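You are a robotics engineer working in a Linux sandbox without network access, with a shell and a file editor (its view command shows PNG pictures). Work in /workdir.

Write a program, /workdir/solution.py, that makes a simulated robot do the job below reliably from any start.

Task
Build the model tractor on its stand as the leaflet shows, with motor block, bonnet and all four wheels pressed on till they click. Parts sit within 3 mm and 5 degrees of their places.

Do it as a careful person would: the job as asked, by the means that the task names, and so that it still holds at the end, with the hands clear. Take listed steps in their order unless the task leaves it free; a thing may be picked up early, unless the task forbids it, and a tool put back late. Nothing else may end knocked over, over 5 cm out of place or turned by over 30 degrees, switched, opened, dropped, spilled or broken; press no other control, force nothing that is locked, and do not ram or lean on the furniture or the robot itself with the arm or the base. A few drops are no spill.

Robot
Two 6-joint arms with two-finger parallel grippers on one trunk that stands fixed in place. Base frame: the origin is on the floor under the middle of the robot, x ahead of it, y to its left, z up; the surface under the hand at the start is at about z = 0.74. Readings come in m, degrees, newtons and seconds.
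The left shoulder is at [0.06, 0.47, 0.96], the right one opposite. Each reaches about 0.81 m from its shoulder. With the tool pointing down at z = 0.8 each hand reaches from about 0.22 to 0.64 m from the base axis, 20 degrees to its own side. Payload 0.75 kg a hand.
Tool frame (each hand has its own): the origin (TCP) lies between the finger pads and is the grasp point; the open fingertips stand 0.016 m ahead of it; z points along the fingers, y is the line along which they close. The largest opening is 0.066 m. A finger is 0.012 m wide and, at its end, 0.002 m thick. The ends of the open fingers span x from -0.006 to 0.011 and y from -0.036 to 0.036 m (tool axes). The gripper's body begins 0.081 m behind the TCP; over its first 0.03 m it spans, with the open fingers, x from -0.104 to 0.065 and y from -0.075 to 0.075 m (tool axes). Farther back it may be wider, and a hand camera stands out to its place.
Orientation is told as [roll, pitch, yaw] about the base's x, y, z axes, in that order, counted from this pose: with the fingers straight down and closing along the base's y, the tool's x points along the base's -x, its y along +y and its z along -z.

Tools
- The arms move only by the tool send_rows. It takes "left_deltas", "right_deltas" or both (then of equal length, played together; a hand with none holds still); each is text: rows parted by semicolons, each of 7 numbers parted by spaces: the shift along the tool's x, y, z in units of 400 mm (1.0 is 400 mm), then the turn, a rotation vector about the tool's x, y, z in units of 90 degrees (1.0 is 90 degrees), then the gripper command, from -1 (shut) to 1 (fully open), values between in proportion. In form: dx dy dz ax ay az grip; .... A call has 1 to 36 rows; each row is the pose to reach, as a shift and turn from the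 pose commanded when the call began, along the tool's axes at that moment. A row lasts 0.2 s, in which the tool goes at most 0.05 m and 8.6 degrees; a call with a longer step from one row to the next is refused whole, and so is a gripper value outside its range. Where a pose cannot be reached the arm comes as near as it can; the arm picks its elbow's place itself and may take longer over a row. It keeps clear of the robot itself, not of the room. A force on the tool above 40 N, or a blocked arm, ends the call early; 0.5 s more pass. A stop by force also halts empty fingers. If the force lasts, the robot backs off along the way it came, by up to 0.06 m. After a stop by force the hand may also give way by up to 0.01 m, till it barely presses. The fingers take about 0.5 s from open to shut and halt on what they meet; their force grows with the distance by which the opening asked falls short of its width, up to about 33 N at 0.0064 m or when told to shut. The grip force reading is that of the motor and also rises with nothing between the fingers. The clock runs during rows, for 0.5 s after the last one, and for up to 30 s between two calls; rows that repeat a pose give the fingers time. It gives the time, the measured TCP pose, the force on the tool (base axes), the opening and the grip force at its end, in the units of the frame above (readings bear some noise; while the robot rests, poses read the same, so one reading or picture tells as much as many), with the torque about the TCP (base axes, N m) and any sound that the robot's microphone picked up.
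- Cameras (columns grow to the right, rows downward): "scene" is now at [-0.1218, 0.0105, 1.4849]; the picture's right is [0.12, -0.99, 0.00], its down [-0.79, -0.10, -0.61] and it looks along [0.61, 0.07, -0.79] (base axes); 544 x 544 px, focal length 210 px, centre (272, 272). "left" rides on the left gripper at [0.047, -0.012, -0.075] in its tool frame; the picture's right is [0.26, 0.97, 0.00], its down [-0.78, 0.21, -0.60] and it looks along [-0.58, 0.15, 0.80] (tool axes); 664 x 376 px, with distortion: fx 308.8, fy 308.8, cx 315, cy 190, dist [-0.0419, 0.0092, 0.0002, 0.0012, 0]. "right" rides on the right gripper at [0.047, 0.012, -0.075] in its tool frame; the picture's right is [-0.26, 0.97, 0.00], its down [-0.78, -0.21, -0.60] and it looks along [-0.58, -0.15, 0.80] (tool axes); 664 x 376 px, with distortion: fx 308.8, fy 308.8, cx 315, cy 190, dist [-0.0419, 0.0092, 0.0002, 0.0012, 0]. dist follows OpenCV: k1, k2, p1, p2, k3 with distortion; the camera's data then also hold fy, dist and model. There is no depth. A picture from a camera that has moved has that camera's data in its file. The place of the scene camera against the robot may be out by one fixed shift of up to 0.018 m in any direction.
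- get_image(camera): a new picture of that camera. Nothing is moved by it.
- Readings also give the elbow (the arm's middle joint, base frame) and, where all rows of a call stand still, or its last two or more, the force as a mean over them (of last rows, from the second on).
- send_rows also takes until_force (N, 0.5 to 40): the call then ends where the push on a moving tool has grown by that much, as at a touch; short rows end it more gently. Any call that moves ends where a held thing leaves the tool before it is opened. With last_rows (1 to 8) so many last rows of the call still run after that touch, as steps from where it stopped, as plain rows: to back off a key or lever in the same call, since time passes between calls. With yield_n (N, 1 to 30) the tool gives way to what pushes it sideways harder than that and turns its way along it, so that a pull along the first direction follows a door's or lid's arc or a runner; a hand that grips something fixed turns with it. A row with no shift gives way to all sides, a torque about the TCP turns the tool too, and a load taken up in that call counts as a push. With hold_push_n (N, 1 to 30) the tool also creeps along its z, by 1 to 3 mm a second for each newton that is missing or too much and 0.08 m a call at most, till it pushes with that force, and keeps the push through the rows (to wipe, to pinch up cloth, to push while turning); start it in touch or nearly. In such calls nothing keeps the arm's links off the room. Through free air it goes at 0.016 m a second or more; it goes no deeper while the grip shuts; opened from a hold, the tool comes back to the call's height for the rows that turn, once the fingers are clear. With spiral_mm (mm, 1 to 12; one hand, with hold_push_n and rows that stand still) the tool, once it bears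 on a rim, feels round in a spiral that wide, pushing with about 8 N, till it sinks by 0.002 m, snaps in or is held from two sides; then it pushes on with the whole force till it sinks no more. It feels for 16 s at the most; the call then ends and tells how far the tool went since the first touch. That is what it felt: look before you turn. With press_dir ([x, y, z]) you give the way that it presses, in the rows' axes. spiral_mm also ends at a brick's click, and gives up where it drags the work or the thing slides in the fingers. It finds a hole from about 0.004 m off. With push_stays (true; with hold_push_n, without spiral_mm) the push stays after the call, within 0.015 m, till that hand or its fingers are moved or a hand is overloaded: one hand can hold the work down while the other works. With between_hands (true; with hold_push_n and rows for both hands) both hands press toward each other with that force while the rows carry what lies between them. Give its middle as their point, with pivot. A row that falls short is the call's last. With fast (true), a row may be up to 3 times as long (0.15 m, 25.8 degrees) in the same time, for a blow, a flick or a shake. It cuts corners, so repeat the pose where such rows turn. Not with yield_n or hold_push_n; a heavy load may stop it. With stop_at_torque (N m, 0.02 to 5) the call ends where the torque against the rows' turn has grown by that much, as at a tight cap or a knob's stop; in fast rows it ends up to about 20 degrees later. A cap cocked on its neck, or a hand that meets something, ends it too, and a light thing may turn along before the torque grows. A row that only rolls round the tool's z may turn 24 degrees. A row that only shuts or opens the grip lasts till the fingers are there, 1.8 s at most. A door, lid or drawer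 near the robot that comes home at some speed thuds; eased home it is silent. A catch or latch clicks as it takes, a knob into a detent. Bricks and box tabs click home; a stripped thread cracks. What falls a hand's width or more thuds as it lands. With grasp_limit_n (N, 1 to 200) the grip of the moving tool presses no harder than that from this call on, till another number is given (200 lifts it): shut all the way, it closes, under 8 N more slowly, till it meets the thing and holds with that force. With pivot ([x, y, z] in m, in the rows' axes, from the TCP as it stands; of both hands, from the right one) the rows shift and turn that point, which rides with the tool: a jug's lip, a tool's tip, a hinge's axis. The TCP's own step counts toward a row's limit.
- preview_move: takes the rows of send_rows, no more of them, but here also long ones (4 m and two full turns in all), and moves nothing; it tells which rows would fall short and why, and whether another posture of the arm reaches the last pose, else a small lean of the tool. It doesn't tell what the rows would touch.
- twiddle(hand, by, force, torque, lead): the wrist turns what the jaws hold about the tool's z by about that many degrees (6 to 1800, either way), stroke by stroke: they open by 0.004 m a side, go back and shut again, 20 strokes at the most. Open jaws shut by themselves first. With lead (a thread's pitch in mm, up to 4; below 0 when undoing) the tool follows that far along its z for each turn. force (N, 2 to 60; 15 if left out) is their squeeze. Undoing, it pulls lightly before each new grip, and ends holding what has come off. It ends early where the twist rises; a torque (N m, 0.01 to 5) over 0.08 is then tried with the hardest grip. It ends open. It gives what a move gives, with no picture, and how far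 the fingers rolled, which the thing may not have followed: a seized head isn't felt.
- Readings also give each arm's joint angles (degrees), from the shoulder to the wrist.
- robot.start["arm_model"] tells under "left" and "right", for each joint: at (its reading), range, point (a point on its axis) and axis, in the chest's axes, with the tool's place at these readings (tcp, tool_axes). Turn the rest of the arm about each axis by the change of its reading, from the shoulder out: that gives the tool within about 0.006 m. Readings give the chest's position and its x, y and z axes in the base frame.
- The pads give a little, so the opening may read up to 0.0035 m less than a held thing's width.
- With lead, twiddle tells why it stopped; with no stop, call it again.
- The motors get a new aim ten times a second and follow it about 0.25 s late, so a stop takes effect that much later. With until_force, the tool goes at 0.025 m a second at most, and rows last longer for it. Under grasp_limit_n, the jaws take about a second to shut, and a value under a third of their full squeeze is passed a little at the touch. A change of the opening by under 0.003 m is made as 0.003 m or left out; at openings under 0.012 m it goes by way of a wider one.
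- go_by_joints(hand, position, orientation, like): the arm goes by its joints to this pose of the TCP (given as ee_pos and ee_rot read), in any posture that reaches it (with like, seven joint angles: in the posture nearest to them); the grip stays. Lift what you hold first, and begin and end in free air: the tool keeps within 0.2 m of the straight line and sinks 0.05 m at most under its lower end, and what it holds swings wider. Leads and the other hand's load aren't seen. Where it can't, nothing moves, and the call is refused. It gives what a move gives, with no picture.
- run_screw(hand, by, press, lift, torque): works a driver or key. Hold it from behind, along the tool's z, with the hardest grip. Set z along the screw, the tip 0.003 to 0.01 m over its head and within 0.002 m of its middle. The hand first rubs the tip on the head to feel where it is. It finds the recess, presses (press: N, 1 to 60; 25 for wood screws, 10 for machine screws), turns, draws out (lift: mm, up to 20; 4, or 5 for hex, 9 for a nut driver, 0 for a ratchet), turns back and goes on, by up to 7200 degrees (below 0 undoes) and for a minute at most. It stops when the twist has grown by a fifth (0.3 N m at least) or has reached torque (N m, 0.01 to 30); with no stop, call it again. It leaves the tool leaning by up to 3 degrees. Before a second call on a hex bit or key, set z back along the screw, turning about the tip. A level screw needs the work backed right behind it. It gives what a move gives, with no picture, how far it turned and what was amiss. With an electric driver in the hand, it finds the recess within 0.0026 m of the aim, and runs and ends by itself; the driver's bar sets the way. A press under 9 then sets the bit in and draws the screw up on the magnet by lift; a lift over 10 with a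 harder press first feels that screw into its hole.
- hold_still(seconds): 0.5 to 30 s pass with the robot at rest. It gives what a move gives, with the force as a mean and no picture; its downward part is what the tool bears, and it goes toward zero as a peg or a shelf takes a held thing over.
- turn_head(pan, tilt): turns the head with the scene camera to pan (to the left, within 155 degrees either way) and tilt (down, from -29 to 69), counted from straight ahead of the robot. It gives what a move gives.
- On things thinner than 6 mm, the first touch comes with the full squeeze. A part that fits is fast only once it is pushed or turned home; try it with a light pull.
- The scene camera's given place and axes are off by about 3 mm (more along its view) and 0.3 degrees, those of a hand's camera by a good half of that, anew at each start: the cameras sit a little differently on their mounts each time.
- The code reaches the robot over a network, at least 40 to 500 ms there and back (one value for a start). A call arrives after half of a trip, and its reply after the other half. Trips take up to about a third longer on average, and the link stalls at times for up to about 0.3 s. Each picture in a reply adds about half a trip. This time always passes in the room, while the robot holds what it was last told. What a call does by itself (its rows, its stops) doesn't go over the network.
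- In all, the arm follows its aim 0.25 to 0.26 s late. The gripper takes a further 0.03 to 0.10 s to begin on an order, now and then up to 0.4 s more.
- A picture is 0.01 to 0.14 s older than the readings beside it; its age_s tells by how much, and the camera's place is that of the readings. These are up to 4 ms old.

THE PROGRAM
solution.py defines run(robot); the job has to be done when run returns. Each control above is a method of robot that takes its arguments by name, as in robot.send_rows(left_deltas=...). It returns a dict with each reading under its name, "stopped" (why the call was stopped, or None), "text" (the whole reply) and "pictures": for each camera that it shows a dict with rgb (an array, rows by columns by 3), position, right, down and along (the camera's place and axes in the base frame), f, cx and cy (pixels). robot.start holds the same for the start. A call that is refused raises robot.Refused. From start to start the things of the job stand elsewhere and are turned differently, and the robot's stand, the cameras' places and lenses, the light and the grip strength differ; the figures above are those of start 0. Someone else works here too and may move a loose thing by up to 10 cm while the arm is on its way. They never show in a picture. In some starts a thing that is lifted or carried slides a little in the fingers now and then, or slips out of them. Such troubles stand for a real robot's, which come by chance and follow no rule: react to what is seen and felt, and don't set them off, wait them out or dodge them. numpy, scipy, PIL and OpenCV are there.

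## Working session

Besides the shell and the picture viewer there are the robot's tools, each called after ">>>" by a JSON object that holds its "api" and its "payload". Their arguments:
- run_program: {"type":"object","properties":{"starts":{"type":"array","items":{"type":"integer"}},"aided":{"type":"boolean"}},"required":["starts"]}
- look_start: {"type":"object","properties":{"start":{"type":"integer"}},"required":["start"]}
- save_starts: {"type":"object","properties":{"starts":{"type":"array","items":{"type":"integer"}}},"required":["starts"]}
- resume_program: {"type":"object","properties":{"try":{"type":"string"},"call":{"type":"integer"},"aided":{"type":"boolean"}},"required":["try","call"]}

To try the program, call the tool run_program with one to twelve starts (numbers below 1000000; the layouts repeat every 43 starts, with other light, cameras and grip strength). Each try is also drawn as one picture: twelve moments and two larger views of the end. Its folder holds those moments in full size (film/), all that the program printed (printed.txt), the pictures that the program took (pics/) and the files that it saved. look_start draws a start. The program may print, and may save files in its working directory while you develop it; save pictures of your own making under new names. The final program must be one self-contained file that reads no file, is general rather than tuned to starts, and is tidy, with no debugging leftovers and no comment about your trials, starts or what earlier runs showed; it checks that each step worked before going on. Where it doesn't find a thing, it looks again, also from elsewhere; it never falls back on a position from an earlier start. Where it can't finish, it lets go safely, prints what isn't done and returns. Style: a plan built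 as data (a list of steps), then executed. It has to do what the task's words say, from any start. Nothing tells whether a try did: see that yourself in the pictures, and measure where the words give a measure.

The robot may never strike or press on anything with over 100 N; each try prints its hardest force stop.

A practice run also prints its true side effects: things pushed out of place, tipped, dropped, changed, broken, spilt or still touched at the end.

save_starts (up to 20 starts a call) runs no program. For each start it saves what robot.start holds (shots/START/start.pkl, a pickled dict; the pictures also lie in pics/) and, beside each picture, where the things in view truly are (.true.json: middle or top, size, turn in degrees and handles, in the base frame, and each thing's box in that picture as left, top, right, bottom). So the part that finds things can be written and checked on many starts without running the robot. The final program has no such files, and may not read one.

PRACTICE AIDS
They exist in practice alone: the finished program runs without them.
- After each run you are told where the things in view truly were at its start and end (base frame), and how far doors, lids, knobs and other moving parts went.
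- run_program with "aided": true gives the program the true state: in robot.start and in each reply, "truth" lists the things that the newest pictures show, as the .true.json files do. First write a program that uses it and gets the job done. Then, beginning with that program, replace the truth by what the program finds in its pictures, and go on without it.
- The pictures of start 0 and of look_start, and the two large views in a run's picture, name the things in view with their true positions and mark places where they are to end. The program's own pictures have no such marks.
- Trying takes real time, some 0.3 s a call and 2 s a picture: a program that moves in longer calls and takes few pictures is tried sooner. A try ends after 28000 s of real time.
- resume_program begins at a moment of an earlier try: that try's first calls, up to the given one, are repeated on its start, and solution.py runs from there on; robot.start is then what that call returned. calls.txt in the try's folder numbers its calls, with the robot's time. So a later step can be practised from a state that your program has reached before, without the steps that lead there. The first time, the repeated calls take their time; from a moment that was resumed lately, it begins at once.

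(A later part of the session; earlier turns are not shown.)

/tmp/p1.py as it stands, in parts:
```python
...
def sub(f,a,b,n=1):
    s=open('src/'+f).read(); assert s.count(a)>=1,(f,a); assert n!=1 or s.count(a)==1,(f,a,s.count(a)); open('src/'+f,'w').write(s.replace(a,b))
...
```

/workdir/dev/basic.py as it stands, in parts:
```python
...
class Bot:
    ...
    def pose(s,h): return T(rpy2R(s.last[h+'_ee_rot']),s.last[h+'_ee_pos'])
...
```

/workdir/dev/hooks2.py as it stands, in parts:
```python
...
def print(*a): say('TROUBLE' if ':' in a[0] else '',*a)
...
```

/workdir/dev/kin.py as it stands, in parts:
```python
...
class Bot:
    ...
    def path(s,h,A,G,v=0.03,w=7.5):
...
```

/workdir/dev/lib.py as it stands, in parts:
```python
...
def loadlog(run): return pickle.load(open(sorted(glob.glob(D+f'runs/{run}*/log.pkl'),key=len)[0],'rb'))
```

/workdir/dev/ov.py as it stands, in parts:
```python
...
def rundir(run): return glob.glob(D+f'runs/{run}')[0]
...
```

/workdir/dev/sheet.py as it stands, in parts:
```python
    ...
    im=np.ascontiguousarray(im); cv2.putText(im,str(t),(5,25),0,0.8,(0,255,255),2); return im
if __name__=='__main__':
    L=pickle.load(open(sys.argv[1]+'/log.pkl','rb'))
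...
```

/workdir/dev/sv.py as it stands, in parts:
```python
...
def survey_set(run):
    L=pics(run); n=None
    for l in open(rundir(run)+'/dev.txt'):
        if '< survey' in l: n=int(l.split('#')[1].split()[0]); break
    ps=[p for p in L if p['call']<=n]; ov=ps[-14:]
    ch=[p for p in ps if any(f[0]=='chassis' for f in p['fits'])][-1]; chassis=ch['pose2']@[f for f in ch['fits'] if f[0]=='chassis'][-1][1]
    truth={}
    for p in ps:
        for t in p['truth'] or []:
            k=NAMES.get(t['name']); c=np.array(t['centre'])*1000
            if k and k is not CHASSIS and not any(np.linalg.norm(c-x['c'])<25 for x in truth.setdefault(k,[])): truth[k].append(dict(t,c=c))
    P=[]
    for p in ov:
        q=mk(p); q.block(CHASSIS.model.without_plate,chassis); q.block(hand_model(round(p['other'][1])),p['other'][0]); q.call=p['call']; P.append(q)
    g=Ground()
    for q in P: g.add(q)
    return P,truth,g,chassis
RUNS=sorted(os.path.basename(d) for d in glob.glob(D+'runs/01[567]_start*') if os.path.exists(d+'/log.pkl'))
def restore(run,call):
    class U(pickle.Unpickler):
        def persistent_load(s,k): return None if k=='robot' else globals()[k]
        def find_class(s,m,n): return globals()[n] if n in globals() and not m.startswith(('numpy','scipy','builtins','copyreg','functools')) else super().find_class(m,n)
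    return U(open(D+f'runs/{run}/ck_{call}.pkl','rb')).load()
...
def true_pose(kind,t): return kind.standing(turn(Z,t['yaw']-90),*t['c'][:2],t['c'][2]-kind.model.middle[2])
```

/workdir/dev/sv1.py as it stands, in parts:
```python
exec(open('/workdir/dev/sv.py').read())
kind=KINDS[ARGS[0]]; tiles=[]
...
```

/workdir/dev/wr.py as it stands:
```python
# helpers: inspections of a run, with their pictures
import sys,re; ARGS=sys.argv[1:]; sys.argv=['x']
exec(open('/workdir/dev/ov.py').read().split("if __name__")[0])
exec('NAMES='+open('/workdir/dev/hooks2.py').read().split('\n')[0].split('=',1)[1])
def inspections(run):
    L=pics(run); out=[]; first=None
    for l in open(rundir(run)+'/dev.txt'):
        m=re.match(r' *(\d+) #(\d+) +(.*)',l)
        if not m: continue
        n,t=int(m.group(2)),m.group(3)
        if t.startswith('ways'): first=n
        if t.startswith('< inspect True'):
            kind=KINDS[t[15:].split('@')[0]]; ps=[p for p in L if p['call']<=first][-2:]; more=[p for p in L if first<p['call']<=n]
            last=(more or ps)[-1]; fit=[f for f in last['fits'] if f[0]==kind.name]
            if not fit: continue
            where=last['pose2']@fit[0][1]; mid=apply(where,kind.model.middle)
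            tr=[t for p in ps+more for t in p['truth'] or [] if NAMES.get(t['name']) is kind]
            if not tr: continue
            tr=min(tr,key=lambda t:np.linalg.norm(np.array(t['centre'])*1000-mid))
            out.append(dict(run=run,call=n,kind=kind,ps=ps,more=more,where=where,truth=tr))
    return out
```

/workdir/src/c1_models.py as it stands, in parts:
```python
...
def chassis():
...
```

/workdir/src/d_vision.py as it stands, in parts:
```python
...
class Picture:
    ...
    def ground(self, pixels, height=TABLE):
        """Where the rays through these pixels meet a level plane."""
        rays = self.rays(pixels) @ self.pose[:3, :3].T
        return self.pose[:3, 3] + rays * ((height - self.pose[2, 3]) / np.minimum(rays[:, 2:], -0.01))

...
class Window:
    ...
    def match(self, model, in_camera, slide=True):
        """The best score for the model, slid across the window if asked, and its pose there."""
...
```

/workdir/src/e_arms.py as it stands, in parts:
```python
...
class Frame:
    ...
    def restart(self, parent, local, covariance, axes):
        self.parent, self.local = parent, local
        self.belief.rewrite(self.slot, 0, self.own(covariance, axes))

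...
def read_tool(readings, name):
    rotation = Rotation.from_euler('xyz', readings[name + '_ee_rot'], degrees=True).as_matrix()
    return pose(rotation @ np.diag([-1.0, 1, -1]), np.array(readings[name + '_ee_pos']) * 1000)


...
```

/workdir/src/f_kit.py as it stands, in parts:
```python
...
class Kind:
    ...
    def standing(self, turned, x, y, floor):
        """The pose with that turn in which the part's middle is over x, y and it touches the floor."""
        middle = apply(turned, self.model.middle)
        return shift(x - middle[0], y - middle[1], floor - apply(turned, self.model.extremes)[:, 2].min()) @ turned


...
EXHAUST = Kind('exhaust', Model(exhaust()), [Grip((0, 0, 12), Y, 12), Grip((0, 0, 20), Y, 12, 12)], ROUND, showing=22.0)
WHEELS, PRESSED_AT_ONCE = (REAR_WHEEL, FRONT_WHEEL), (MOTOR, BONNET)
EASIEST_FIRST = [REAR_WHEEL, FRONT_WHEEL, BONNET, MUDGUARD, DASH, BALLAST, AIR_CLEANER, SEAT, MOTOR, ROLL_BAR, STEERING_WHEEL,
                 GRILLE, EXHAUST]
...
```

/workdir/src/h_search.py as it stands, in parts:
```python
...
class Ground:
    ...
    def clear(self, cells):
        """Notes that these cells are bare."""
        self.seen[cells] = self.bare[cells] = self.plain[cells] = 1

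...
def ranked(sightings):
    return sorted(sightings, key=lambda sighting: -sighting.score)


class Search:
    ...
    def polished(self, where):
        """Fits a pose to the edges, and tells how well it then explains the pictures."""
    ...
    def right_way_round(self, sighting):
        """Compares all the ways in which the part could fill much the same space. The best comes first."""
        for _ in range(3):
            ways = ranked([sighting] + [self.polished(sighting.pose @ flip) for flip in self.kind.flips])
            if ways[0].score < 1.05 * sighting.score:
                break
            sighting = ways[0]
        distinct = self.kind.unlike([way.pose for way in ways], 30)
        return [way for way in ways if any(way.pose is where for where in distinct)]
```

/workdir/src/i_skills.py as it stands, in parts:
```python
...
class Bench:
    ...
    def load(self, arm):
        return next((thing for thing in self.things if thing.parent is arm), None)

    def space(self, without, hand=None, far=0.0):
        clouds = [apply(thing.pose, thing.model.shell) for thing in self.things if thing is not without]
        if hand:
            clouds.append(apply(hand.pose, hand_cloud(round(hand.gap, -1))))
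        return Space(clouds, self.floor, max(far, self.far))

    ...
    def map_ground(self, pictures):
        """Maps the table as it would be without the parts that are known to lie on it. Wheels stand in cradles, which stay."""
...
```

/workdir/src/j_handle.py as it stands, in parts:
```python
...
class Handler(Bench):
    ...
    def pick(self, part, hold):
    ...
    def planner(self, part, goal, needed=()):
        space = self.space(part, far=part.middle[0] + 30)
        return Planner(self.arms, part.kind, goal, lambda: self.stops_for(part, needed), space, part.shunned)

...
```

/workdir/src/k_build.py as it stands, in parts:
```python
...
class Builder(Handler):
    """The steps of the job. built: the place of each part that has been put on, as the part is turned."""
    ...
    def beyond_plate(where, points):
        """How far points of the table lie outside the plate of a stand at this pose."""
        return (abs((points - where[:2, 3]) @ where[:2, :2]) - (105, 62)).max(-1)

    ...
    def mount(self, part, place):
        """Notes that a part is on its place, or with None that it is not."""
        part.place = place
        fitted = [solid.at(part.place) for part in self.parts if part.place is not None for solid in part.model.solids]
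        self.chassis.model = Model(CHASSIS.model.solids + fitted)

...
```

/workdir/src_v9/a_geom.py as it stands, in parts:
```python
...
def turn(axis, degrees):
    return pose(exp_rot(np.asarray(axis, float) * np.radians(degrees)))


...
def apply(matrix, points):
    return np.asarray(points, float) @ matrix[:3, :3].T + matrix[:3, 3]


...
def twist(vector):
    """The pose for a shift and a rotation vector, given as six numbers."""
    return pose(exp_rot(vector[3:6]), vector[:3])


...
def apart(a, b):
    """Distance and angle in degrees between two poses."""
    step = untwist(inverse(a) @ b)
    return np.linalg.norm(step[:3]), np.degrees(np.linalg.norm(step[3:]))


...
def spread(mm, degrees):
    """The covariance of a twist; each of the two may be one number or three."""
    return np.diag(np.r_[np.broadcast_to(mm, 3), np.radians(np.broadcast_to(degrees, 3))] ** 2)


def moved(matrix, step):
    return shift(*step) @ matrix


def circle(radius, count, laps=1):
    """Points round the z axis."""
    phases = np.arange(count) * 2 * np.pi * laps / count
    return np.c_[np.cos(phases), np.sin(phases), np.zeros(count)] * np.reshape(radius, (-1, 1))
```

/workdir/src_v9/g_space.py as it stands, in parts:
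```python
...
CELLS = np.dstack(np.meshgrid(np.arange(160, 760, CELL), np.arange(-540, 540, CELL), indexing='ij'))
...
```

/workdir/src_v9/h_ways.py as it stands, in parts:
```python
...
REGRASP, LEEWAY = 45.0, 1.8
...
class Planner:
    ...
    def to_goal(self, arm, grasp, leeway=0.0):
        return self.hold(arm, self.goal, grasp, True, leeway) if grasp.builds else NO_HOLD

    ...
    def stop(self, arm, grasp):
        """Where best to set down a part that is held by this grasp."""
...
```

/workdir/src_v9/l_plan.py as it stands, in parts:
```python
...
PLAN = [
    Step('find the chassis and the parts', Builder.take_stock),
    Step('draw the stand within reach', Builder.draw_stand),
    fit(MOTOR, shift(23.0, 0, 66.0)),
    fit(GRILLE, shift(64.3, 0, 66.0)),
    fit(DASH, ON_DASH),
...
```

View /workdir/v/m.png

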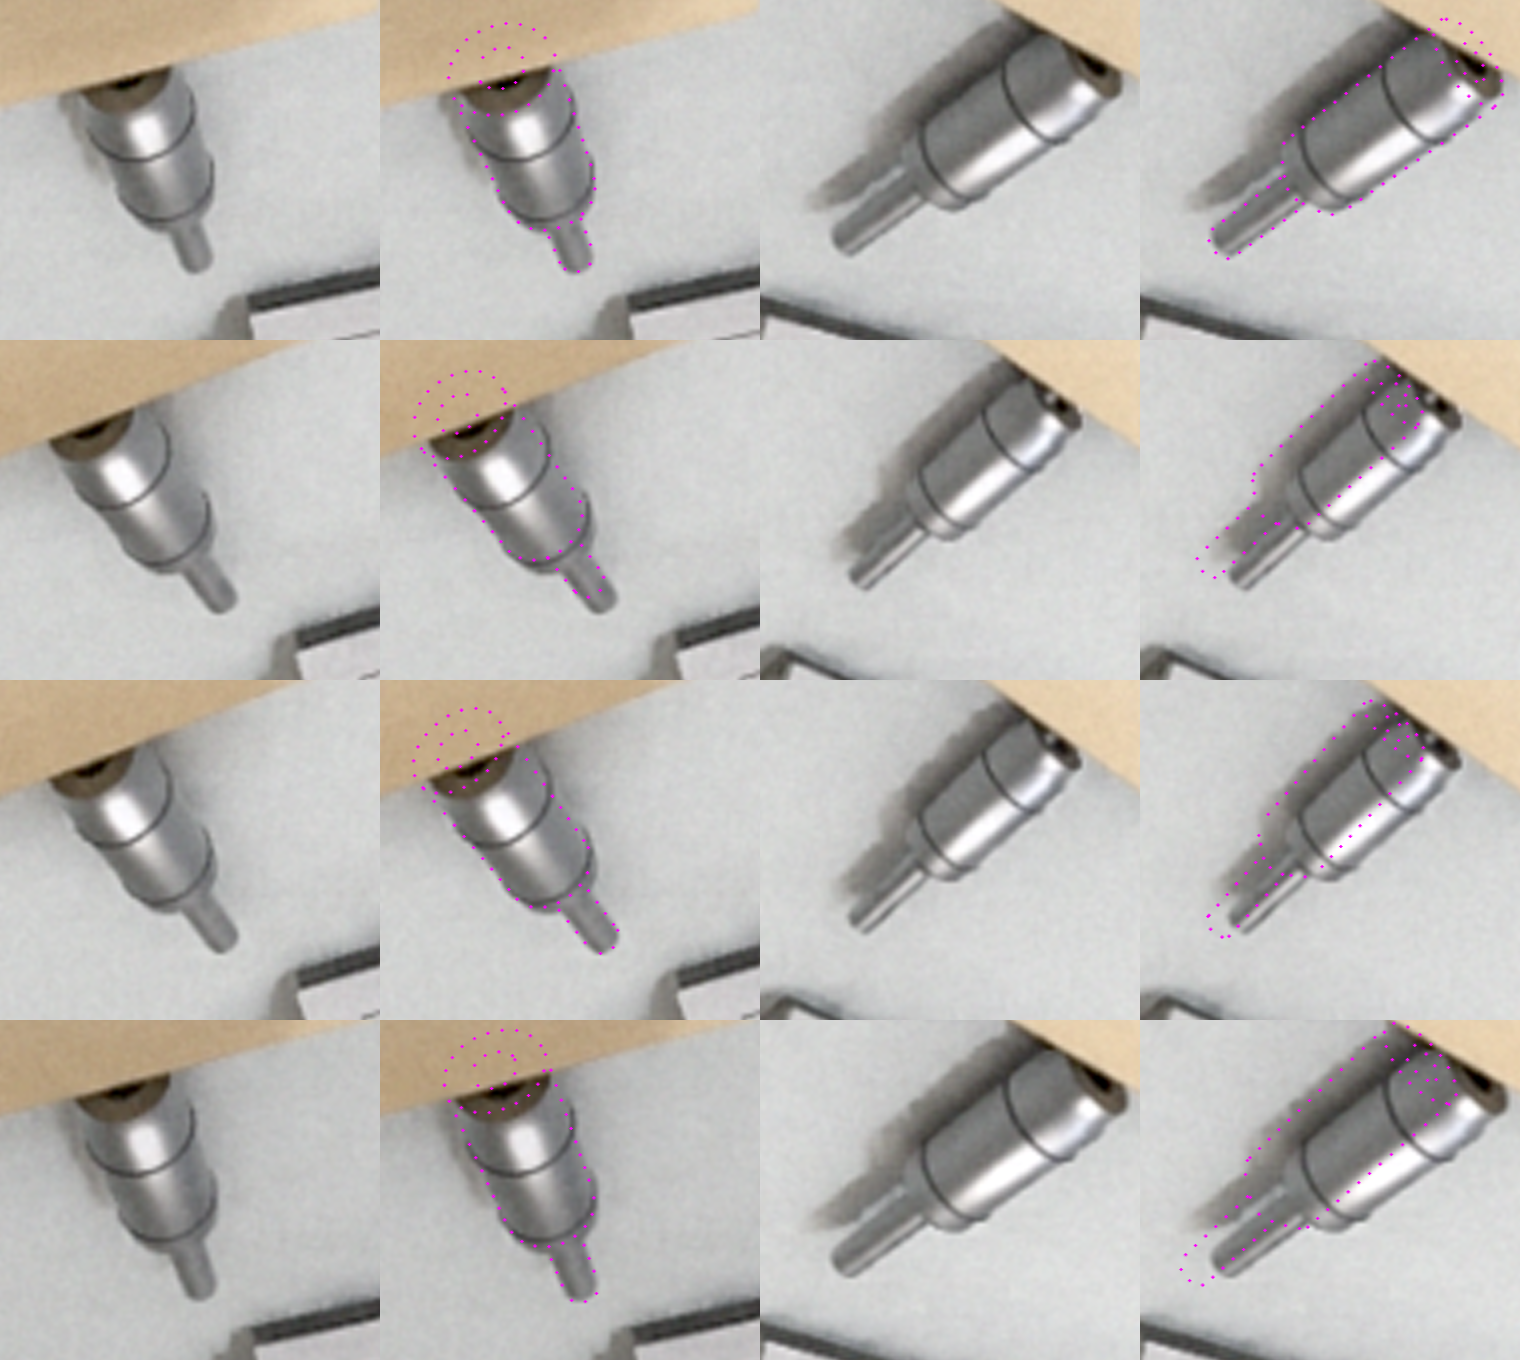

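```bash
cd /workdir && export OMP_NUM_THREADS=1 OPENBLAS_NUM_THREADS=1 && python3 - <<'E'
exec(open('/tmp/p1.py').read())
sub('h_search.py','''        """Compares all the ways in which the part could fill much the same space. The best comes first."""
        for _ in range(3):
            ways = ranked([sighting] + [self.polished(sighting.pose @ flip) for flip in self.kind.flips])
''','''        """Compares all the ways in which the part could fill much the same space, and places a little aside, in case
        the fit has gone to a shadow. The best comes first."""
        for _ in range(3):
            rivals = [sighting.pose @ flip for flip in self.kind.flips] + [moved(sighting.pose, step + 2 * Z) for step in circle(5, 4)]
            ways = ranked([sighting, *map(self.polished, rivals)])
''')
E
(timeout 560 python3 dev/ex.py exhaust 0 > /tmp/n0.txt 2>&1 &  timeout 560 python3 dev/ex.py exhaust 1 > /tmp/n1.txt 2>&1; wait); cat /tmp/n0.txt /tmp/n1.txt | sort > /tmp/new.txt; sort /tmp/old.txt | paste -d'|' /tmp/new.txt - | awk -F'[=|]' '/^T/ || $2+0>200' | cut -c1-170; python3 - <<'E'
import json,glob,collections
R=collections.defaultdict(dict)
for f in glob.glob('/workdir/shots/*/pics/*.true.json'):
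    s=int(f.split('/')[3]); t=json.load(open(f))
    for x in (t if isinstance(t,list) else t['things']):
        if x['name']=='exhaust stack': R[s%43][s]=([round(c*1000) for c in x['centre']],x['tilt'])
print(len(R))
for k in sorted(R):
    if any(v[1]>20 or v[0][0]>600 for v in R[k].values()): print(k,R[k])
E
```

```text
F 7/60 770 944/0.38=356|F 7/60 770 900/0.32=285
F 7/64 850 807/0.34=272|F 7/64 850 648/0.34=222
F 9/112 1019 882/0.38=331|F 9/112 1019 683/0.33=227
F 9/112 913 1097/0.38=415|F 9/112 913 1089/0.33=363
F 9/94 775 817/0.25=207|F 9/94 775 817/0.25=207
F 9/94 835 985/0.28=281|F 9/94 835 985/0.28=281
T 6/19 316 1424/0.57=817 second 0.09 [-4. -3. -1.] tilt 1/0|T 6/19 316 1424/0.58=823 second 0.09 [-4. -3. -1.] tilt 1/0
T 6/5 369 1079/0.48=522 second 0.29 [-4. -3. -1.] tilt 1/0|T 6/5 369 1064/0.48=510 second 0.30 [-4. -3. -1.] tilt 1/0
T 7/54 942 1379/0.57=791 second 0.14 [-2.  1. -1.] tilt 1/0|T 7/54 942 1373/0.58=790 second 0.15 [-2.  1. -1.] tilt 1/0
T 7/56 818 1166/0.48=560 second 0.23 [-0.  3. -1.] tilt 1/0|T 7/56 818 1166/0.48=560 second 0.23 [-0.  3. -1.] tilt 1/0
T 7/58 1093 1419/0.57=803 second 0.21 [-4.  4. -1.] tilt 1/0|T 7/58 1093 1419/0.57=803 second 0.21 [-4.  4. -1.] tilt 1/0
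T 7/61 743 1061/0.47=501 second 0.24 [ 2.  4. -1.] tilt 1/0|T 7/61 743 1061/0.47=501 second 0.24 [ 2.  4. -1.] tilt 1/0
T 7/61 829 1014/0.44=448 second 0.19 [ 1.  3. -0.] tilt 1/0|T 7/61 829 1004/0.44=440 second 0.19 [ 1.  3. -0.] tilt 1/0
T 7/67 733 1005/0.43=428 second 0.20 [-4.  0. -1.] tilt 0/0|T 7/67 733 1005/0.43=428 second 0.20 [-4.  0. -1.] tilt 0/0
T 7/73 963 1542/0.59=914 second 0.10 [-1. -2. -0.] tilt 0/0|T 7/73 963 1542/0.59=914 second 0.10 [-1. -2. -0.] tilt 0/0
T 9/100 937 1003/0.43=431 second 0.18 [ 5.  3. -2.] tilt 1/0|T 9/100 937 1003/0.43=431 second 0.18 [ 5.  3. -2.] tilt 1/0
T 9/112 779 1182/0.54=633 second 0.14 [2. 0. 1.] tilt 1/0|T 9/112 779 1182/0.54=633 second 0.14 [2. 0. 1.] tilt 1/0
T 9/119 757 1356/0.57=778 second 0.10 [-1.  6. -0.] tilt 1/0|T 9/119 757 1356/0.57=777 second 0.10 [-1.  6. -0.] tilt 1/0
T 9/121 751 1150/0.48=548 second 0.14 [-0.  2. -2.] tilt 1/0|T 9/121 751 1142/0.48=554 second 0.15 [-0.  2. -2.] tilt 1/0
T 9/123 790 1442/0.55=797 second 0.24 [ 1.  2. -1.] tilt 1/0|T 9/123 790 1440/0.55=795 second 0.24 [ 1.  2. -1.] tilt 1/0
T 9/94 1071 877/0.29=253 second 0.33 [-2.  4.  3.] tilt 85/90|T 9/94 1071 877/0.29=253 second 0.33 [-2.  4.  3.] tilt 85/90
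T 9/94 787 1005/0.42=420 second 0.19 [ 4.  3. -1.] tilt 90/90|T 9/94 787 1005/0.42=420 second 0.19 [ 4.  3. -1.] tilt 90/90
T 9/94 843 1011/0.42=428 second 0.26 [ 3.  3. -1.] tilt 89/90|T 9/94 843 549/0.30=162 second 0.62 [-0.  6.  3.] tilt 83/90
T 9/94 951 1002/0.42=425 second 0.21 [ 3.  3. -1.] tilt 90/90|T 9/94 951 574/0.30=175 second 0.59 [-2.  5.  3.] tilt 85/90
43
2 {217: ([634, -143, 764], 0), 2: ([634, -143, 764], 0)}
3 {3: ([637, -121, 764], 0), 218: ([637, -121, 764], 0)}
4 {219: ([678, -178, 764], 0), 4: ([678, -178, 764], 0)}
5 {5: ([620, -219, 764], 0), 220: ([620, -219, 764], 0)}
7 {93: ([601, -184, 773], 0), 7: ([601, -184, 773], 0), 222: ([601, -184, 773], 0)}
8 {8: ([674, -119, 746], 90), 223: ([674, -119, 746], 90)}
9 {9: ([641, -197, 773], 0), 224: ([641, -197, 773], 0)}
10 {225: ([684, -168, 764], 0), 10: ([684, -169, 764], 0)}
11 {11: ([627, -232, 764], 0), 226: ([627, -232, 764], 0)}
16 {231: ([669, -85, 764], 0), 16: ([669, -85, 764], 0)}
17 {17: ([638, -183, 764], 0), 232: ([638, -182, 764], 0)}
21 {21: ([631, -203, 764], 0), 236: ([631, -203, 764], 0)}
22 {237: ([606, -145, 764], 0), 22: ([606, -145, 764], 0)}
23 {23: ([634, -216, 764], 0), 238: ([633, -216, 764], 0)}
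25 {25: ([633, -122, 764], 0), 240: ([633, -121, 764], 0)}
29 {201: ([624, -115, 764], 0), 29: ([624, -115, 764], 0), 244: ([624, -115, 764], 0)}
30 {245: ([614, -129, 764], 0), 202: ([614, -129, 764], 0), 30: ([614, -129, 764], 0)}
31 {203: ([680, -106, 764], 0), 31: ([680, -106, 764], 0), 246: ([680, -106, 764], 0)}
32 {204: ([613, -116, 773], 0), 32: ([613, -116, 773], 0), 247: ([613, -116, 773], 0)}
33 {248: ([614, -174, 764], 0), 33: ([614, -174, 764], 0), 205: ([614, -174, 764], 0)}
36 {251: ([604, -182, 773], 0), 36: ([604, -182, 773], 0), 208: ([604, -182, 773], 0)}
37 {252: ([621, -209, 764], 0), 209: ([621, -209, 764], 0), 37: ([621, -209, 764], 0)}
42 {42: ([616, -217, 764], 0), 257: ([616, -217, 764], 0), 214: ([616, -218, 764], 0)}
```

```bash
cd /workdir && export OMP_NUM_THREADS=1 OPENBLAS_NUM_THREADS=1 && cat > dev/fe.py <<'E'
# planner feasibility from the checkpoints after the stand has been drawn
exec(open('/workdir/dev/sv.py').read())
import time
def state(run):
    cks=[int(m.group(1)) for l in open(rundir(run)+'/dev.txt') if (m:=re.search(r'CHECKPOINT [01] (\d+)',l))]
    b0,b=restore(run,cks[0]),restore(run,cks[-1]); P,truth,g,ch=survey_set(run)
    seen=[]
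    for i in inspections(run):
        mid=apply(i['where'],i['kind'].model.middle)
        if np.linalg.norm(mid-np.array(i['truth']['centre'])*1000)<12 and any(np.linalg.norm(mid-t['c'])<12 for t in truth.get(i['kind'],[])): seen.append(i)
    for kind in EASIEST_FIRST:
        for part,t in zip([p for p in b.parts if p.kind is kind],truth.get(kind,[])):
            old=[p.pose for p in b0.parts if p.kind is kind and p.found and np.linalg.norm(p.middle-t['c'])<12]
            ins=[i['where'] for i in seen if i['kind'] is kind and np.linalg.norm(apply(i['where'],kind.model.middle)-t['c'])<12]
            w=ins[0] if ins else true_pose(kind,t) if t['tilt']<3 and kind not in WHEELS else old[0] if old else None
            if w is None and kind is EXHAUST: w=kind.standing(turn(Z,t['yaw']-90)@turn(Y,90),*t['c'][:2],t['c'][2]-6.1)
            part.todo=w
    for part in b.parts:
        w=getattr(part,'todo',part.pose if part.found else None)
        part.found=w is not None
        if part.found: part.restart(None,w,spread(1,1),w); part.model=part.kind.model
    now=b.chassis.local; b.chassis.local=b0.chassis.local; b.map_ground(P)
    if apart(now,b0.chassis.local)[0]>10: b.ground.clear(b.beyond_plate(b0.chassis.pose,CELLS)<8)
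    b.chassis.local=now
    return b
def chain(b,part,place):
    out=[]; where=part.pose
    pl=b.planner(part,b.chassis.pose@place)
    for n in range(5):
        h=pl.pick(where)
        if h.arm is None: return out+['NONE']
        g=h.grasp; out.append('%.0f%s%.0f'%(h.cost,h.arm.name[0],g.cost))
        if pl.to_goal(h.arm,g,LEEWAY).arm: return out
        s=pl.stop(h.arm,g)
        if s.arm is None: return out+['NOSTOP']
        where=s.where
    return out+['LOOP']
if __name__=='__main__':
    runs=[r for r in sorted(os.path.basename(d) for d in glob.glob(D+'runs/'+ARGS[0]))]
    for run in runs[int(ARGS[1])::2]:
        try: b=state(run)
        except Exception as e: print(run,'skip',repr(e)[:80]); continue
        line=[]
        for step in PLAN:
            if step.action is not Builder.fit: continue
            kind,place=step.details
            part=min((p for p in b.parts if p.kind is kind and p.place is None),key=lambda p:np.linalg.norm(p.middle-apply(b.chassis.pose,place[:3,3])))
            if len(ARGS)<3 or re.search(ARGS[2],kind.name):
                c=chain(b,part,place) if part.found else ['?']
                if len(c)>1 or not c[0][0].isdigit() or float(re.match(r'\d+',c[0]).group())>70 or len(ARGS)>2: line.append(kind.name[:5]+':'+'>'.join(c))
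            b.mount(part,place)
        print(run[2:].replace('_start','/'),'L%d'%(int(run.split('start')[1])%43),*line,flush=True)
E
(timeout 570 python3 dev/fe.py '01[79]_start*' 0 > /tmp/f0.txt 2>&1 &  timeout 570 python3 dev/fe.py '01[79]_start*' 1 > /tmp/f1.txt 2>&1; wait); cat /tmp/f0.txt /tmp/f1.txt
```

```text
7/44 L1 motor:156l0>99l20>1l0 seat:98l0>43l0 mudgu:84r75 mudgu:87l75
7/53 L10 motor:165l0>104l20>1l0 mudgu:84r75
7/56 L13 motor:235l30>103l20>1l0 bonne:111r5>11r5
7/60 L17 motor:120l20>10l0 dash:165l3>105l3>21l8 mudgu:93l75
7/64 L21 motor:214l20>111l20>13l0 mudgu:108l90
7/73 L30 motor:156l0>99l20>1l0 dash:160l3>93l8 mudgu:84r75 mudgu:89l75
7/49 L6 motor:157l0>99l20>1l0 front:111r0>33l5 mudgu:84r75
7/54 L11 motor:171l0>108r20>1r0 mudgu:84r75 mudgu:85l75
7/58 L15 motor:109l20>9l0 grill:69l0>10l0 bonne:79r5>10r5 front:110l0>37r5 balla:192l0>140r11>28r6
7/61 L18 motor:156l0>99l20>1l0 dash:144l3>85l3
7/67 L24 motor:173l0>104l20>1l0 balla:71l15>1l0 mudgu:84l75
```

```bash
cd /workdir && export OMP_NUM_THREADS=1 OPENBLAS_NUM_THREADS=1 && (timeout 578 python3 dev/fe.py '019_start*' 0 > /tmp/f0.txt 2>&1 &  timeout 578 python3 dev/fe.py '019_start*' 1 > /tmp/f1.txt 2>&1; wait); cat /tmp/f0.txt /tmp/f1.txt
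```

```text
9/100 L14 motor:164l5>99l20>1l0 bonne:155r5>15r5 seat:170l35>67l25 mudgu:84r75
9/108 L22 motor:166l0>99l20>1l0 bonne:79r5 mudgu:99r0>34r5
9/119 L33 motor:251l30>133r20>1r0 grill:69r0>1r0 dash:153l3>94r3 balla:142l0>90r0>8r6 seat:121l0>67r5 mudgu:108l90
9/123 L37 motor:170l0>102l20>1l0 seat:98l0>43l0 mudgu:95r90 mudgu:97l75
9/91 L5 motor:103l20>1l0 grill:193l20>119l35>1l0 dash:153l3>91r3>1r0 mudgu:98r75 mudgu:90l75
9/94 L8 motor:174l15>100l20>1l0 grill:75l0>1l0 bonne:101r0 balla:66l0>11l6 mudgu:84r75 mudgu:87l75 exhau:189r15>89r15
9/106 L20 motor:234l5>99l20>1l0 dash:63l0>3l0 seat:78l0>9l0
9/112 L26 motor:185l15>108l20>9l0 balla:109l21>28r21 mudgu:117r90
9/121 L35 motor:173l15>99l20>1l0 dash:125l0>73l0 seat:164l0>86l0>9l0 mudgu:89r75 mudgu:84l75
9/86 L0 motor:101l20>1l0 balla:152l5>91l5>9l6 mudgu:84r75 mudgu:89l75
019_start93 skip IndexError('list index out of range')
9/98 L12 motor:193l30>99l20>1l0 bonne:87r5>10r5
```

```bash
cd /workdir && grep -E "TROUBLE|FAILED|END" runs/019_start{98,100,112,119,121,123}/dev.txt | cut -c6-150 | grep -v -E "exhaust|bonnet"; cat dev/lg.sh
```

```text
019_start98/dev.txt:1128 #474 TROUBLE fit the left front wheel: the front wheel does not sit on its place
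019_start98/dev.txt:1200 #507 TROUBLE fit the right front wheel: there is no free way for the hand
019_start98/dev.txt:1735 #722 TROUBLE fit the left mudguard: the mudguard has slid in the fingers
019_start98/dev.txt:2075 #887 TROUBLE fit the air cleaner: the air cleaner does not sit on its place
019_start98/dev.txt:2134 #930 TROUBLE fit the air cleaner: the air cleaner is not to be seen
019_start98/dev.txt:2208 #962 TROUBLE fit the air cleaner: the air cleaner is not to be seen
019_start98/dev.txt:2319 #998 TROUBLE fit the air cleaner: the air cleaner is not to be seen
019_start98/dev.txt:2376 #1030 TROUBLE fit the air cleaner: the air cleaner is not to be seen
019_start98/dev.txt:2411 #1033 FAILED fit the air cleaner
019_start100/dev.txt:1394 #567 TROUBLE fit the right front wheel: the front wheel has slid in the fingers
019_start100/dev.txt:2386 #995 END []
019_start112/dev.txt: 862 #338 TROUBLE press the rear wheels home: not both wheels have clicked
019_start112/dev.txt: 934 #369 TROUBLE press the rear wheels home: not both wheels have clicked
019_start119/dev.txt:1926 #800 END []
019_start121/dev.txt:1927 #799 END []
019_start123/dev.txt:1449 #582 TROUBLE fit the right mudguard: the mudguard slipped out of the fingers
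019_start123/dev.txt:2053 #838 END []
#!/bin/bash
# lg.sh RUN a b [grep -v pattern]: log lines for calls a..b
awk -v a=$2 -v b=$3 '{n=substr($2,2)+0; if ($2 ~ /^#/ && n>=a && n<=b) print}' /workdir/runs/$1/dev.txt | grep -vE "${4:- saw |creep|grip|CHECKP}" | sed -E 's/^ *[0-9]+ //; s/  +/ /g; s/\[ /[/g; s/ \]/]/g; s/([0-9])\.([] ])/\1\2/g; s/ cpu[0-9.]+//' | cut -c1-${5:-210}
```

```bash
cd /workdir && dev/lg.sh 019_start112 318 400 " saw |grip|CHECKP" 200 | head -80
```

```text
#322 creep [-2.4 2 0.1] 0.6
#323 creep [-0.4 0.5 -0.2] 0.1
#324 creep [0.2 -1.3 0] 0.1
#326 together [-0.5 -2.7 6.8] F[8 -2 -3] [-2 0.2 0.6] F[-7 -0 1] clicks 2
#327 together [-2.4 -2.6 7.3] F[13 -1 -4] [-2.1 0.3 0.7] F[-11 -4 2] clicks 2
#328 together [-2.4 -2.5 9] F[16 -1 -4] [-1.8 0.4 0.7] F[-16 -5 2] clicks 2
#329 >> heard: snap
#329 together [-2.4 -4 10.1] F[20 -1 -3] [-1.9 0.4 0.8] F[-17 -3 2] clicks 3
#330 >> stopped in row 6 (right hand): the arm was blocked (hand on something outside); the commanded pose is now the measured one
#330 together [-3.2 -3.5 11.4] F[0 -0 0] [-1.1 -0.2 -0.3] F[0 1 -0] clicks 3
#338 < refind_chassis
#338 TROUBLE press the rear wheels home: not both wheels have clicked
#342 < refind_chassis
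#342 bearings ('left', 26, 16, array([0.7, -0.4, -0.6])) ('right', 36, 16, array([-0.2, 0.4, -0.9]))
#342 bearings ('left', 26, 16, array([0.7, -0.4, -0.6])) ('right', 36, 16, array([-0.2, 0.4, -0.9]))
#346 creep [-3.6 4.4 -4.6] 0.4
#347 creep [-2.3 4.5 -2.6] 0.4
#348 creep [-0.6 -0.5 0.4] 0.5
#353 creep [0.9 -1.2 -0.1] 0.1
#354 creep [-0.8 0.1 -0.6] 0.2
#355 creep [-0.4 -0.1 -0.5] 0.2
#357 together [3 -2.9 6.1] F[2 2 -1] [-1.7 -0.7 -0.8] F[-9 -5 2] clicks 3
#358 together [2.3 -3 5.4] F[12 -3 -3] [-2 -0.6 -0.6] F[-13 -9 2] clicks 3
#359 together [1.5 -2.8 5.6] F[22 -5 -4] [-2.5 -0.3 -0.3] F[-13 -4 3] clicks 3
#360 together [1 -2.9 5.4] F[24 -4 -3] [-2.6 -0.2 -0.6] F[-15 5 2] clicks 3
#361 >> stopped in row 6 (right hand): the arm was blocked (hand on something outside); the commanded pose is now the measured one
#361 together [-0.4 -2.8 5.2] F[0 1 -1] [-2.8 -0.9 -1.5] F[0 1 0] clicks 3
#369 < refind_chassis
#369 TROUBLE press the rear wheels home: not both wheels have clicked
#373 < refind_chassis
#373 bearings ('left', 26, 16, array([0.7, -0.4, -0.6])) ('right', 36, 16, array([-0.2, 0.4, -0.9]))
#373 bearings ('left', 26, 16, array([0.7, -0.4, -0.6])) ('right', 36, 16, array([-0.2, 0.4, -0.9]))
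#377 creep [1.5 1 -1.4] 0.7
#378 creep [-0.2 -0 1] 0.2
#379 creep [-0 0 -1.6] 0.3
#384 creep [-1.1 0.3 1] 0.2
#385 creep [0.5 0.5 -0] 0.2
#386 creep [-0.2 0.7 0.3] 0.1
#388 together [0 -2.4 3.9] F[17 -6 -5] [-1.5 -0.8 -0.6] F[-8 -3 2] clicks 3
#389 together [-1 -2.7 4.2] F[10 -1 -4] [-0.6 -0.6 -0.6] F[-14 -9 2] clicks 3
#390 together [-0.6 -2.5 5.2] F[19 -3 -4] [-1.5 -0.2 0.1] F[-13 -3 1] clicks 3
#391 together [-1.3 -2.7 8] F[19 -1 -2] [-1.5 -0.1 0.1] F[-16 -2 2] clicks 3
#392 >> heard: snap | stopped in row 6 (right hand): the arm was blocked (hand on something outside); the commanded pose is now the measured one
#392 together [-2.1 -2.6 7.5] F[0 1 -0] [-0.8 0.3 -0.2] F[-0 -1 0] clicks 4
#400 < refind_chassis
#400 ===== 9 fit the left front wheel
```

```bash
cd /workdir && dev/lg.sh 019_start98 440 512 " saw |grip|CHECKP|creep" 170 | head -60; dev/lg.sh 019_start100 520 570 " saw |grip|CHECKP|creep" 170 | head -50
```

```text
#440 f.watch True [1.5 3.2 16.7] r[-0.3 0.1 -0] F [1 1 -4] 
#442 >> left hand out of reach, approached as far as the arm can: row 18 (row 18: the arm would meet the other arm; short by 0.016 m and 0.0 degrees)
#444 f.witness False [2.6 -1.3 17.7] r[-0 0.1 -0] F [1 3 -2] 
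#448 f.land False [2.2 -16.3 19.2] r[1.7 0.2 -0.5] F [11 19 -2] 
#448 f.engage False [2.2 -16.3 19.2] r[1.7 0.2 -0.5] F [11 19 -2] 
#450 f.watch True [5.3 -32.6 33] r[3.6 0.5 -1.1] F [-4 -9 1] 
#450 f.witness False [5.3 -32.6 33] r[3.6 0.5 -1.1] F [-4 -9 1] 
#456 f.push 5 [2.6 -8.1 9.2] r[-0.2 0.6 -0] F [-3 -1 -3] 
#460 f.push 5 [-2.7 -1.4 7.8] r[0.3 -1 0] F [1 4 -8] 
#464 f.push 5 [1.5 -3.7 4.5] r[-1.1 0.4 0.5] F [-10 -14 -8] 
#464 f.land True [1.5 -3.7 4.5] r[-1.1 0.4 0.5] F [-10 -14 -8] 
#464 f.engage True [1.5 -3.7 4.5] r[-1.1 0.4 0.5] F [-10 -14 -8] 
#465 f.push 4 0.0 [1.4 -2.5 1.6] r[-1.7 0.4 0.6] F [6 12 -4] 
#467 NOT SEEN right chassis
#467 f.watch False [1.5 -0.1 1.4] r[-1.2 0.6 1.9] F [1 0 -3] 
#467 f.slide_on True [1.5 -0.1 1.4] r[-1.2 0.6 1.9] F [1 0 -3] 
#474 < sits False front wheel@[410 31 786] tilt102 yaw-1 TRUE[-59 342 -13] tilt90 yaw-90
#474 TROUBLE fit the left front wheel: the front wheel does not sit on its place
#478 < refind_chassis
#478 < pick Hold(1 left w48 tcp[412 36 797] z[-0.01 -0.21 -0.98] x[-0.1 -1 0.2] inpart z[1 -0 0] y[-0 1 -0] p[-11 0 10])
#485 < pick front wheel@[409 30 787] tilt102 yaw-0
#487 FITTING front wheel left z [0 0 -1] x [-0.1 -1 -0]
#489 f.watch True [2.1 -0.8 32.9] r[0.1 0.2 -0.1] F [-7 10 1] 
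#490 brace [84 -52 8] [-0.13 0.22 -0.97]
#495 f.watch True [2.7 -0.1 32.4] r[0.2 0.3 -0] F [-3 4 1] 
#500 f.push 5 [-0.4 -1.5 3.8] r[-0.5 -0.4 -0.2] F [-6 12 -0] 
#500 f.land True [-0.4 -1.5 3.8] r[-0.5 -0.4 -0.2] F [-6 12 -0] 
#500 f.engage True [-0.4 -1.5 3.8] r[-0.5 -0.4 -0.2] F [-6 12 -0] 
#501 f.push 4 0.0 [-0 -1.4 1.8] r[-0.8 -0.4 -0.5] F [1 3 1] 
#503 f.watch True [-0.7 -0 2] r[-0.5 -0.9 -0.2] F [7 -8 5] 
#503 f.slide_on True [-0.7 -0 2] r[-0.5 -0.9 -0.2] F [7 -8 5] 
#507 < sits True front wheel@[409 27 788] tilt90 yaw-7 TRUE[-58 346 -15] tilt90 yaw-90
#507 ===== 10 fit the right front wheel
#507 route right [300 -360 1020] legs None short inf cpu 1.2
#507 TROUBLE fit the right front wheel: there is no free way for the hand
#511 < refind_chassis
#524 f.push 5 [-0.2 0.4 9.8] r[0.2 -0.2 0.5] F [-4 12 5] 
#524 f.land True [-0.2 0.4 9.8] r[0.2 -0.2 0.5] F [-4 12 5] 
#525 f.push 5 2.0 [-1.3 -0.8 3.3] r[-0.2 0.1 0.7] F [-2 8 2] 
#525 f.engage True [-1.3 -0.8 3.3] r[-0.2 0.1 0.7] F [-2 8 2] 
#526 f.push 4 0.0 [-0.9 -0.5 2.9] r[0.1 0.1 1.1] F [-9 14 2] 
#527 f.push 6 1.5 [-0.8 -0.6 2.7] r[0 -0.1 1.6] F [-3 12 2] 
#528 f.push 8 2.5 [-0.6 -0 2.3] r[-0.2 -0.5 2.4] F [5 6 8] 
#530 f.watch True [-0.6 -0.1 2.7] r[0.3 -0.3 2.6] F [-10 12 5] 
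#530 f.slide_on True [-0.6 -0.1 2.7] r[0.3 -0.3 2.6] F [-10 12 5] 
#534 < sits True front wheel@[423 48 787] tilt90 yaw-13 TRUE[3 3 1] tilt91 yaw-104
#534 ===== 10 fit the right front wheel
#540 ways 6386/0.52 4178/0.51
#540 < inspect True front wheel@[304 375 773] tilt90 yaw0 TRUE[4 2 0] tilt90 yaw-91
#540 < pick Hold(35 left w48 tcp[306 378 794] z[-0.09 -0.01 -1] x[0 -1 0] inpart z[-1 -0 -0] y[-0 -1 -0] p[21 0 9])
#546 < pick front wheel@[303 374 773] tilt90 yaw-0
#548 FITTING front wheel left z [0.26 -0.03 -0.97] x [0.2 1 0]
#551 f.watch True [0.5 -1.3 34] r[-0.3 0.3 0.2] F [-4 10 0] 
#557 f.push 5 [-0.4 -1.2 8] r[0 0.5 0.1] F [6 -20 -7] 
#557 f.land True [-0.4 -1.2 8] r[0 0.5 0.1] F [6 -20 -7] 
#558 f.push 5 2.0 [-3.4 -5.9 5.9] r[-0.3 0.7 0.6] F [2 -13 -0] 
#558 f.engage False [-3.4 -5.9 5.9] r[-0.3 0.7 0.6] F [2 -13 -0] 
#560 f.watch True [-6.6 0.4 33.6] r[13.8 0.7 1.7] F [-8 16 0] 
#560 f.witness False [-6.6 0.4 33.6] r[13.8 0.7 1.7] F [-8 16 0] 
#560 < stop Hold(94 left w48 tcp[379 -145 796] z[0.19 -0.51 -0.84] x[1 -0 0.2] inpart z[0 1 -0.3] y[-1 0 0] p[0 -27 12])
#567 < put front wheel@[383 -159 769] tilt90 yaw80
#567 TROUBLE fit the right front wheel: the front wheel has slid in the fingers
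```

```bash
cd /workdir && export OMP_NUM_THREADS=1 OPENBLAS_NUM_THREADS=1 && cat > /tmp/t9.py <<'E'
exec(open('/workdir/dev/sv.py').read())
# commanded minus measured pose in squeezes
for d in sorted(glob.glob(D+'runs/01[6789]_start*')):
    run=os.path.basename(d)
    if not os.path.exists(d+'/log.pkl'): continue
    L=loadlog(run); C=L['calls']; base=L['base']
    tog=[int(m.group(1)) for l in open(d+'/dev.txt') if (m:=re.search(r'#(\d+) +together',l))]
    groups=[]
    for n in tog:
        if groups and n==groups[-1][-1]+1: groups[-1].append(n)
        else: groups.append([n])
    for g in groups:
        aim={a:read_tool(C[g[0]-2-base][2],a) for a in('left','right')}; best=''
        for n in g:
            name,kw,rep=C[n-1-base]; out=[]
            for a in aim:
                row=np.array(kw[a+'_deltas'].split(';')[-1].split(),float)[:6]*([400]*3+[np.pi/2]*3)
                aim[a]=aim[a]@twist(row); out.append('%s %.0fmm %.0fdeg'%(a[0],*apart(aim[a],read_tool(rep if not rep['stopped'] else C[n-2-base][2],a))))
            if rep['stopped'] or n==g[-1]-1: best=' '.join(out)+' n%d '%(n-g[0]+1)+(rep['stopped'] or '')[:50]
        print(run[2:].replace('_start','/'),g[0],best)
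E
python3 /tmp/t9.py 2>&1 | column -c 200
```

```text
bash: column: command not found
```

```bash
cd /workdir && export OMP_NUM_THREADS=1 OPENBLAS_NUM_THREADS=1 && python3 /tmp/t9.py 2>&1 | paste - - | cut -c1-220; grep -h "blocked" runs/01[5-9]_start*/dev.txt | wc -l
```

```text
6/12 168 l 24mm 3deg r 16mm 2deg n4 	6/12 249 l 53mm 5deg r 34mm 3deg n5 
6/2 225 l 48mm 5deg r 48mm 5deg n5 	6/2 326 l 27mm 4deg r 31mm 4deg n5 
6/26 139 l 62mm 8deg r 81mm 7deg n5 stopped in row 6 (right hand): the arm was blocked	6/26 231 l 82mm 7deg r 59mm 8deg n5 stopped in row 6 (left hand): the arm was blocked 
6/3 206 l 37mm 4deg r 18mm 2deg n5 	6/33 169 l 34mm 3deg r 62mm 6deg n5 
6/33 292 l 22mm 2deg r 34mm 4deg n5 	7/44 355 l 50mm 5deg r 46mm 4deg n5 
7/44 442 l 24mm 3deg r 22mm 2deg n4 	7/49 372 l 39mm 4deg r 15mm 2deg n5 
7/49 565 l 74mm 7deg r 35mm 4deg n6 stopped in row 4 (left hand): the arm was blocked 	7/49 594 l 73mm 7deg r 37mm 3deg n6 stopped in row 4 (left hand): the arm was blocked 
7/49 623 l 53mm 5deg r 27mm 2deg n4 	7/53 335 l 28mm 4deg r 32mm 4deg n5 
7/54 352 l 49mm 5deg r 49mm 5deg n5 	7/54 459 l 23mm 3deg r 29mm 3deg n4 
7/56 378 l 34mm 4deg r 20mm 2deg n5 	7/56 480 l 76mm 7deg r 58mm 6deg n7 stopped in row 3 (left hand): the arm was blocked 
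7/56 510 l 68mm 7deg r 49mm 5deg n6 stopped in row 6 (left hand): the arm was blocked 	7/56 539 l 58mm 6deg r 41mm 4deg n5 
7/58 375 l 25mm 3deg r 28mm 4deg n5 	7/58 487 l 64mm 6deg r 64mm 7deg n7 stopped in row 6 (left hand): the arm was blocked 
7/58 519 l 77mm 8deg r 75mm 8deg n8 stopped in row 3 (left hand): the arm was blocked 	7/58 552 l 68mm 7deg r 65mm 7deg n7 stopped in row 6 (left hand): the arm was blocked 
7/58 584 l 68mm 7deg r 66mm 7deg n7 stopped in row 6 (right hand): the arm was blocked	7/60 456 l 31mm 3deg r 55mm 6deg n5 
7/60 552 l 17mm 2deg r 33mm 4deg n5 	7/61 413 l 25mm 3deg r 29mm 4deg n5 
7/61 510 l 68mm 7deg r 76mm 7deg n8 stopped in row 3 (right hand): the arm was blocked	7/61 541 l 44mm 5deg r 50mm 4deg n5 
7/64 504 l 58mm 5deg r 48mm 6deg n6 	7/64 601 l 22mm 2deg r 18mm 2deg n4 
7/67 371 l 15mm 2deg r 45mm 5deg n5 	7/67 465 l 22mm 3deg r 77mm 7deg n5 stopped in row 6 (right hand): the arm was blocked
7/67 493 l 27mm 3deg r 77mm 7deg n5 stopped in row 6 (right hand): the arm was blocked	7/73 615 l 48mm 4deg r 45mm 5deg n5 
7/73 739 l 19mm 2deg r 30mm 3deg n5 	7/82 404 l 49mm 5deg r 47mm 5deg n5 
Traceback (most recent call last):	  File "/tmp/t9.py", line 13, in <module>
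  File "<string>", line 907, in read_tool	KeyError: 'left_ee_rot'
21
```

```bash
cd /workdir && dev/lg.sh 019_start112 775 845 "grip|CHECKP|creep" 190 | head -70
```

```text
#779 ways 1167/0.53 206/0.28
#779 saw r exhaust 0.53 60 [0.1 -0 -0.1] [-0.5 0.5 0]
#779 < inspect True exhaust@[566 -128 764] tilt2 yaw-157 TRUE[3 0 0] tilt0 yaw49
#779 < pick Hold(8 right w12 tcp[561 -128 770] z[0.28 -0.01 -0.96] x[1 -0.1 0.3] inpart z[-0.3 -0 -1] y[0 1 -0] p[6 0 30])
#781 saw r exhaust 0.45 55 [0.6 -0.3 0.2] [-0.2 -0.1 -0.1]
#785 < pick exhaust@[566 -129 764] tilt1 yaw-158
#787 saw r exhaust 0.48 67 [-0.9 0.2 0.2] [-0.5 -0.8 -0.1]
#787 FITTING exhaust right z [0.07 0.27 -0.96] x [0.2 0.9 0.3]
#790 saw r exhaust 0.22 68 [-0.1 0.1 0.2] [0.2 0.2 0]
#790 saw r chassis 0.35 446 [0.4 0.1 0.4] [0.1 0 0.1]
#790 f.watch True [-0.7 -1.5 31.5] r[0.2 0.1 -0.2] F [8 8 -2] 
#795 f.push 5 [0.6 -0.1 8.9] r[-0.2 0.1 -0.3] F [-4 -4 8] 
#795 f.land True [0.6 -0.1 8.9] r[-0.2 0.1 -0.3] F [-4 -4 8] 
#796 f.push 5 2.0 [2.5 -1.2 2.6] r[-0.8 -0.3 -0.5] F [1 1 5] 
#796 f.engage True [2.5 -1.2 2.6] r[-0.8 -0.3 -0.5] F [1 1 5] 
#797 f.push 4 0.0 [2.5 -1 2.4] r[-0.8 -0.3 -0.6] F [-4 -4 7] 
#799 saw r exhaust 0.2 61 [3.3 -2.7 -0.6] [-2.1 0.2 -0.2]
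#799 saw r chassis 0.31 445 [-0 -0.1 0.4] [-0 0.1 0.2]
#799 f.watch True [5.7 -5.3 1.7] r[-3 -0.2 -1] F [-4 -4 3] 
#799 f.slide_on False [5.7 -5.3 1.7] r[-3 -0.2 -1] F [-4 -4 3] 
#801 saw r exhaust 0.24 64 [0.1 -0.1 -0.4] [0 0.1 0.3]
#801 saw r chassis 0.34 438 [-0.1 0.2 0.3] [0 0 -0]
#801 f.watch True [6 -5.6 30.2] r[-2.9 -0.2 -0.9] F [5 6 -2] 
#803 saw l chassis 0.29 1185 [-0.5 0.9 -0.2] [0 0.1 -0]
#803 NOT SEEN left exhaust
#804 f.witness False [5.5 -4.5 32.8] r[-2.6 0.1 -1] F [3 4 -2] 
#809 f.push 5 [-1.9 -2.4 5.2] r[-0.6 0.2 0.1] F [-1 -0 2] 
#813 f.push 5 [0.9 -1.3 2.3] r[-0.1 0.1 0.2] F [-2 -2 3] 
#813 f.land True [0.9 -1.3 2.3] r[-0.1 0.1 0.2] F [-2 -2 3] 
#813 f.engage True [0.9 -1.3 2.3] r[-0.1 0.1 0.2] F [-2 -2 3] 
#814 f.push 4 0.0 [0.6 -0.9 0.8] r[-0.1 0.1 0.2] F [2 4 6] 
#816 saw r exhaust 0.23 51 [-2.1 1.7 -3.1] [0.9 3.3 -0.3]
#816 saw r chassis 0.31 474 [0.4 -0.1 0.2] [-0 0 -0.1]
#816 f.watch True [-3.4 0.9 -3.9] r[1 3.5 0.2] F [2 2 4] 
#816 f.slide_on True [-3.4 0.9 -3.9] r[1 3.5 0.2] F [2 2 4] 
#819 saw r chassis 0.28 539 [-0.2 -0 0.4] [0 0.1 -0]
#819 NOT SEEN right exhaust
#822 saw r chassis 0.32 1119 [-2 -0 0.6] [-0 0.3 0]
#822 NOT SEEN right exhaust
#825 saw l chassis 0.24 775 [-1.3 0.5 0] [0 0.1 0]
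#825 NOT SEEN left exhaust
#828 saw r chassis 0.29 1307 [-1.2 -0.6 -0] [-0.1 0.2 -0.1]
#828 NOT SEEN right exhaust
#828 < sits False exhaust@[390 -59 874] tilt0 yaw-75 TRUE[6 9 0] tilt0 yaw132
#828 TROUBLE fit the exhaust: the exhaust does not sit on its place
#830 saw r chassis 0.32 1441 [-0.6 0.6 -0.9] [-0.1 -0.1 -0.1]
#830 < refind_chassis
#834 < inspect False exhaust@[390 -59 874] tilt0 yaw-75 TRUE[6 9 0] tilt0 yaw132
#842 < sightings exhaust [353 -118 748] 389/0.28 [297 78 774] 478/0.20 [352 -113 748] 338/0.26
```

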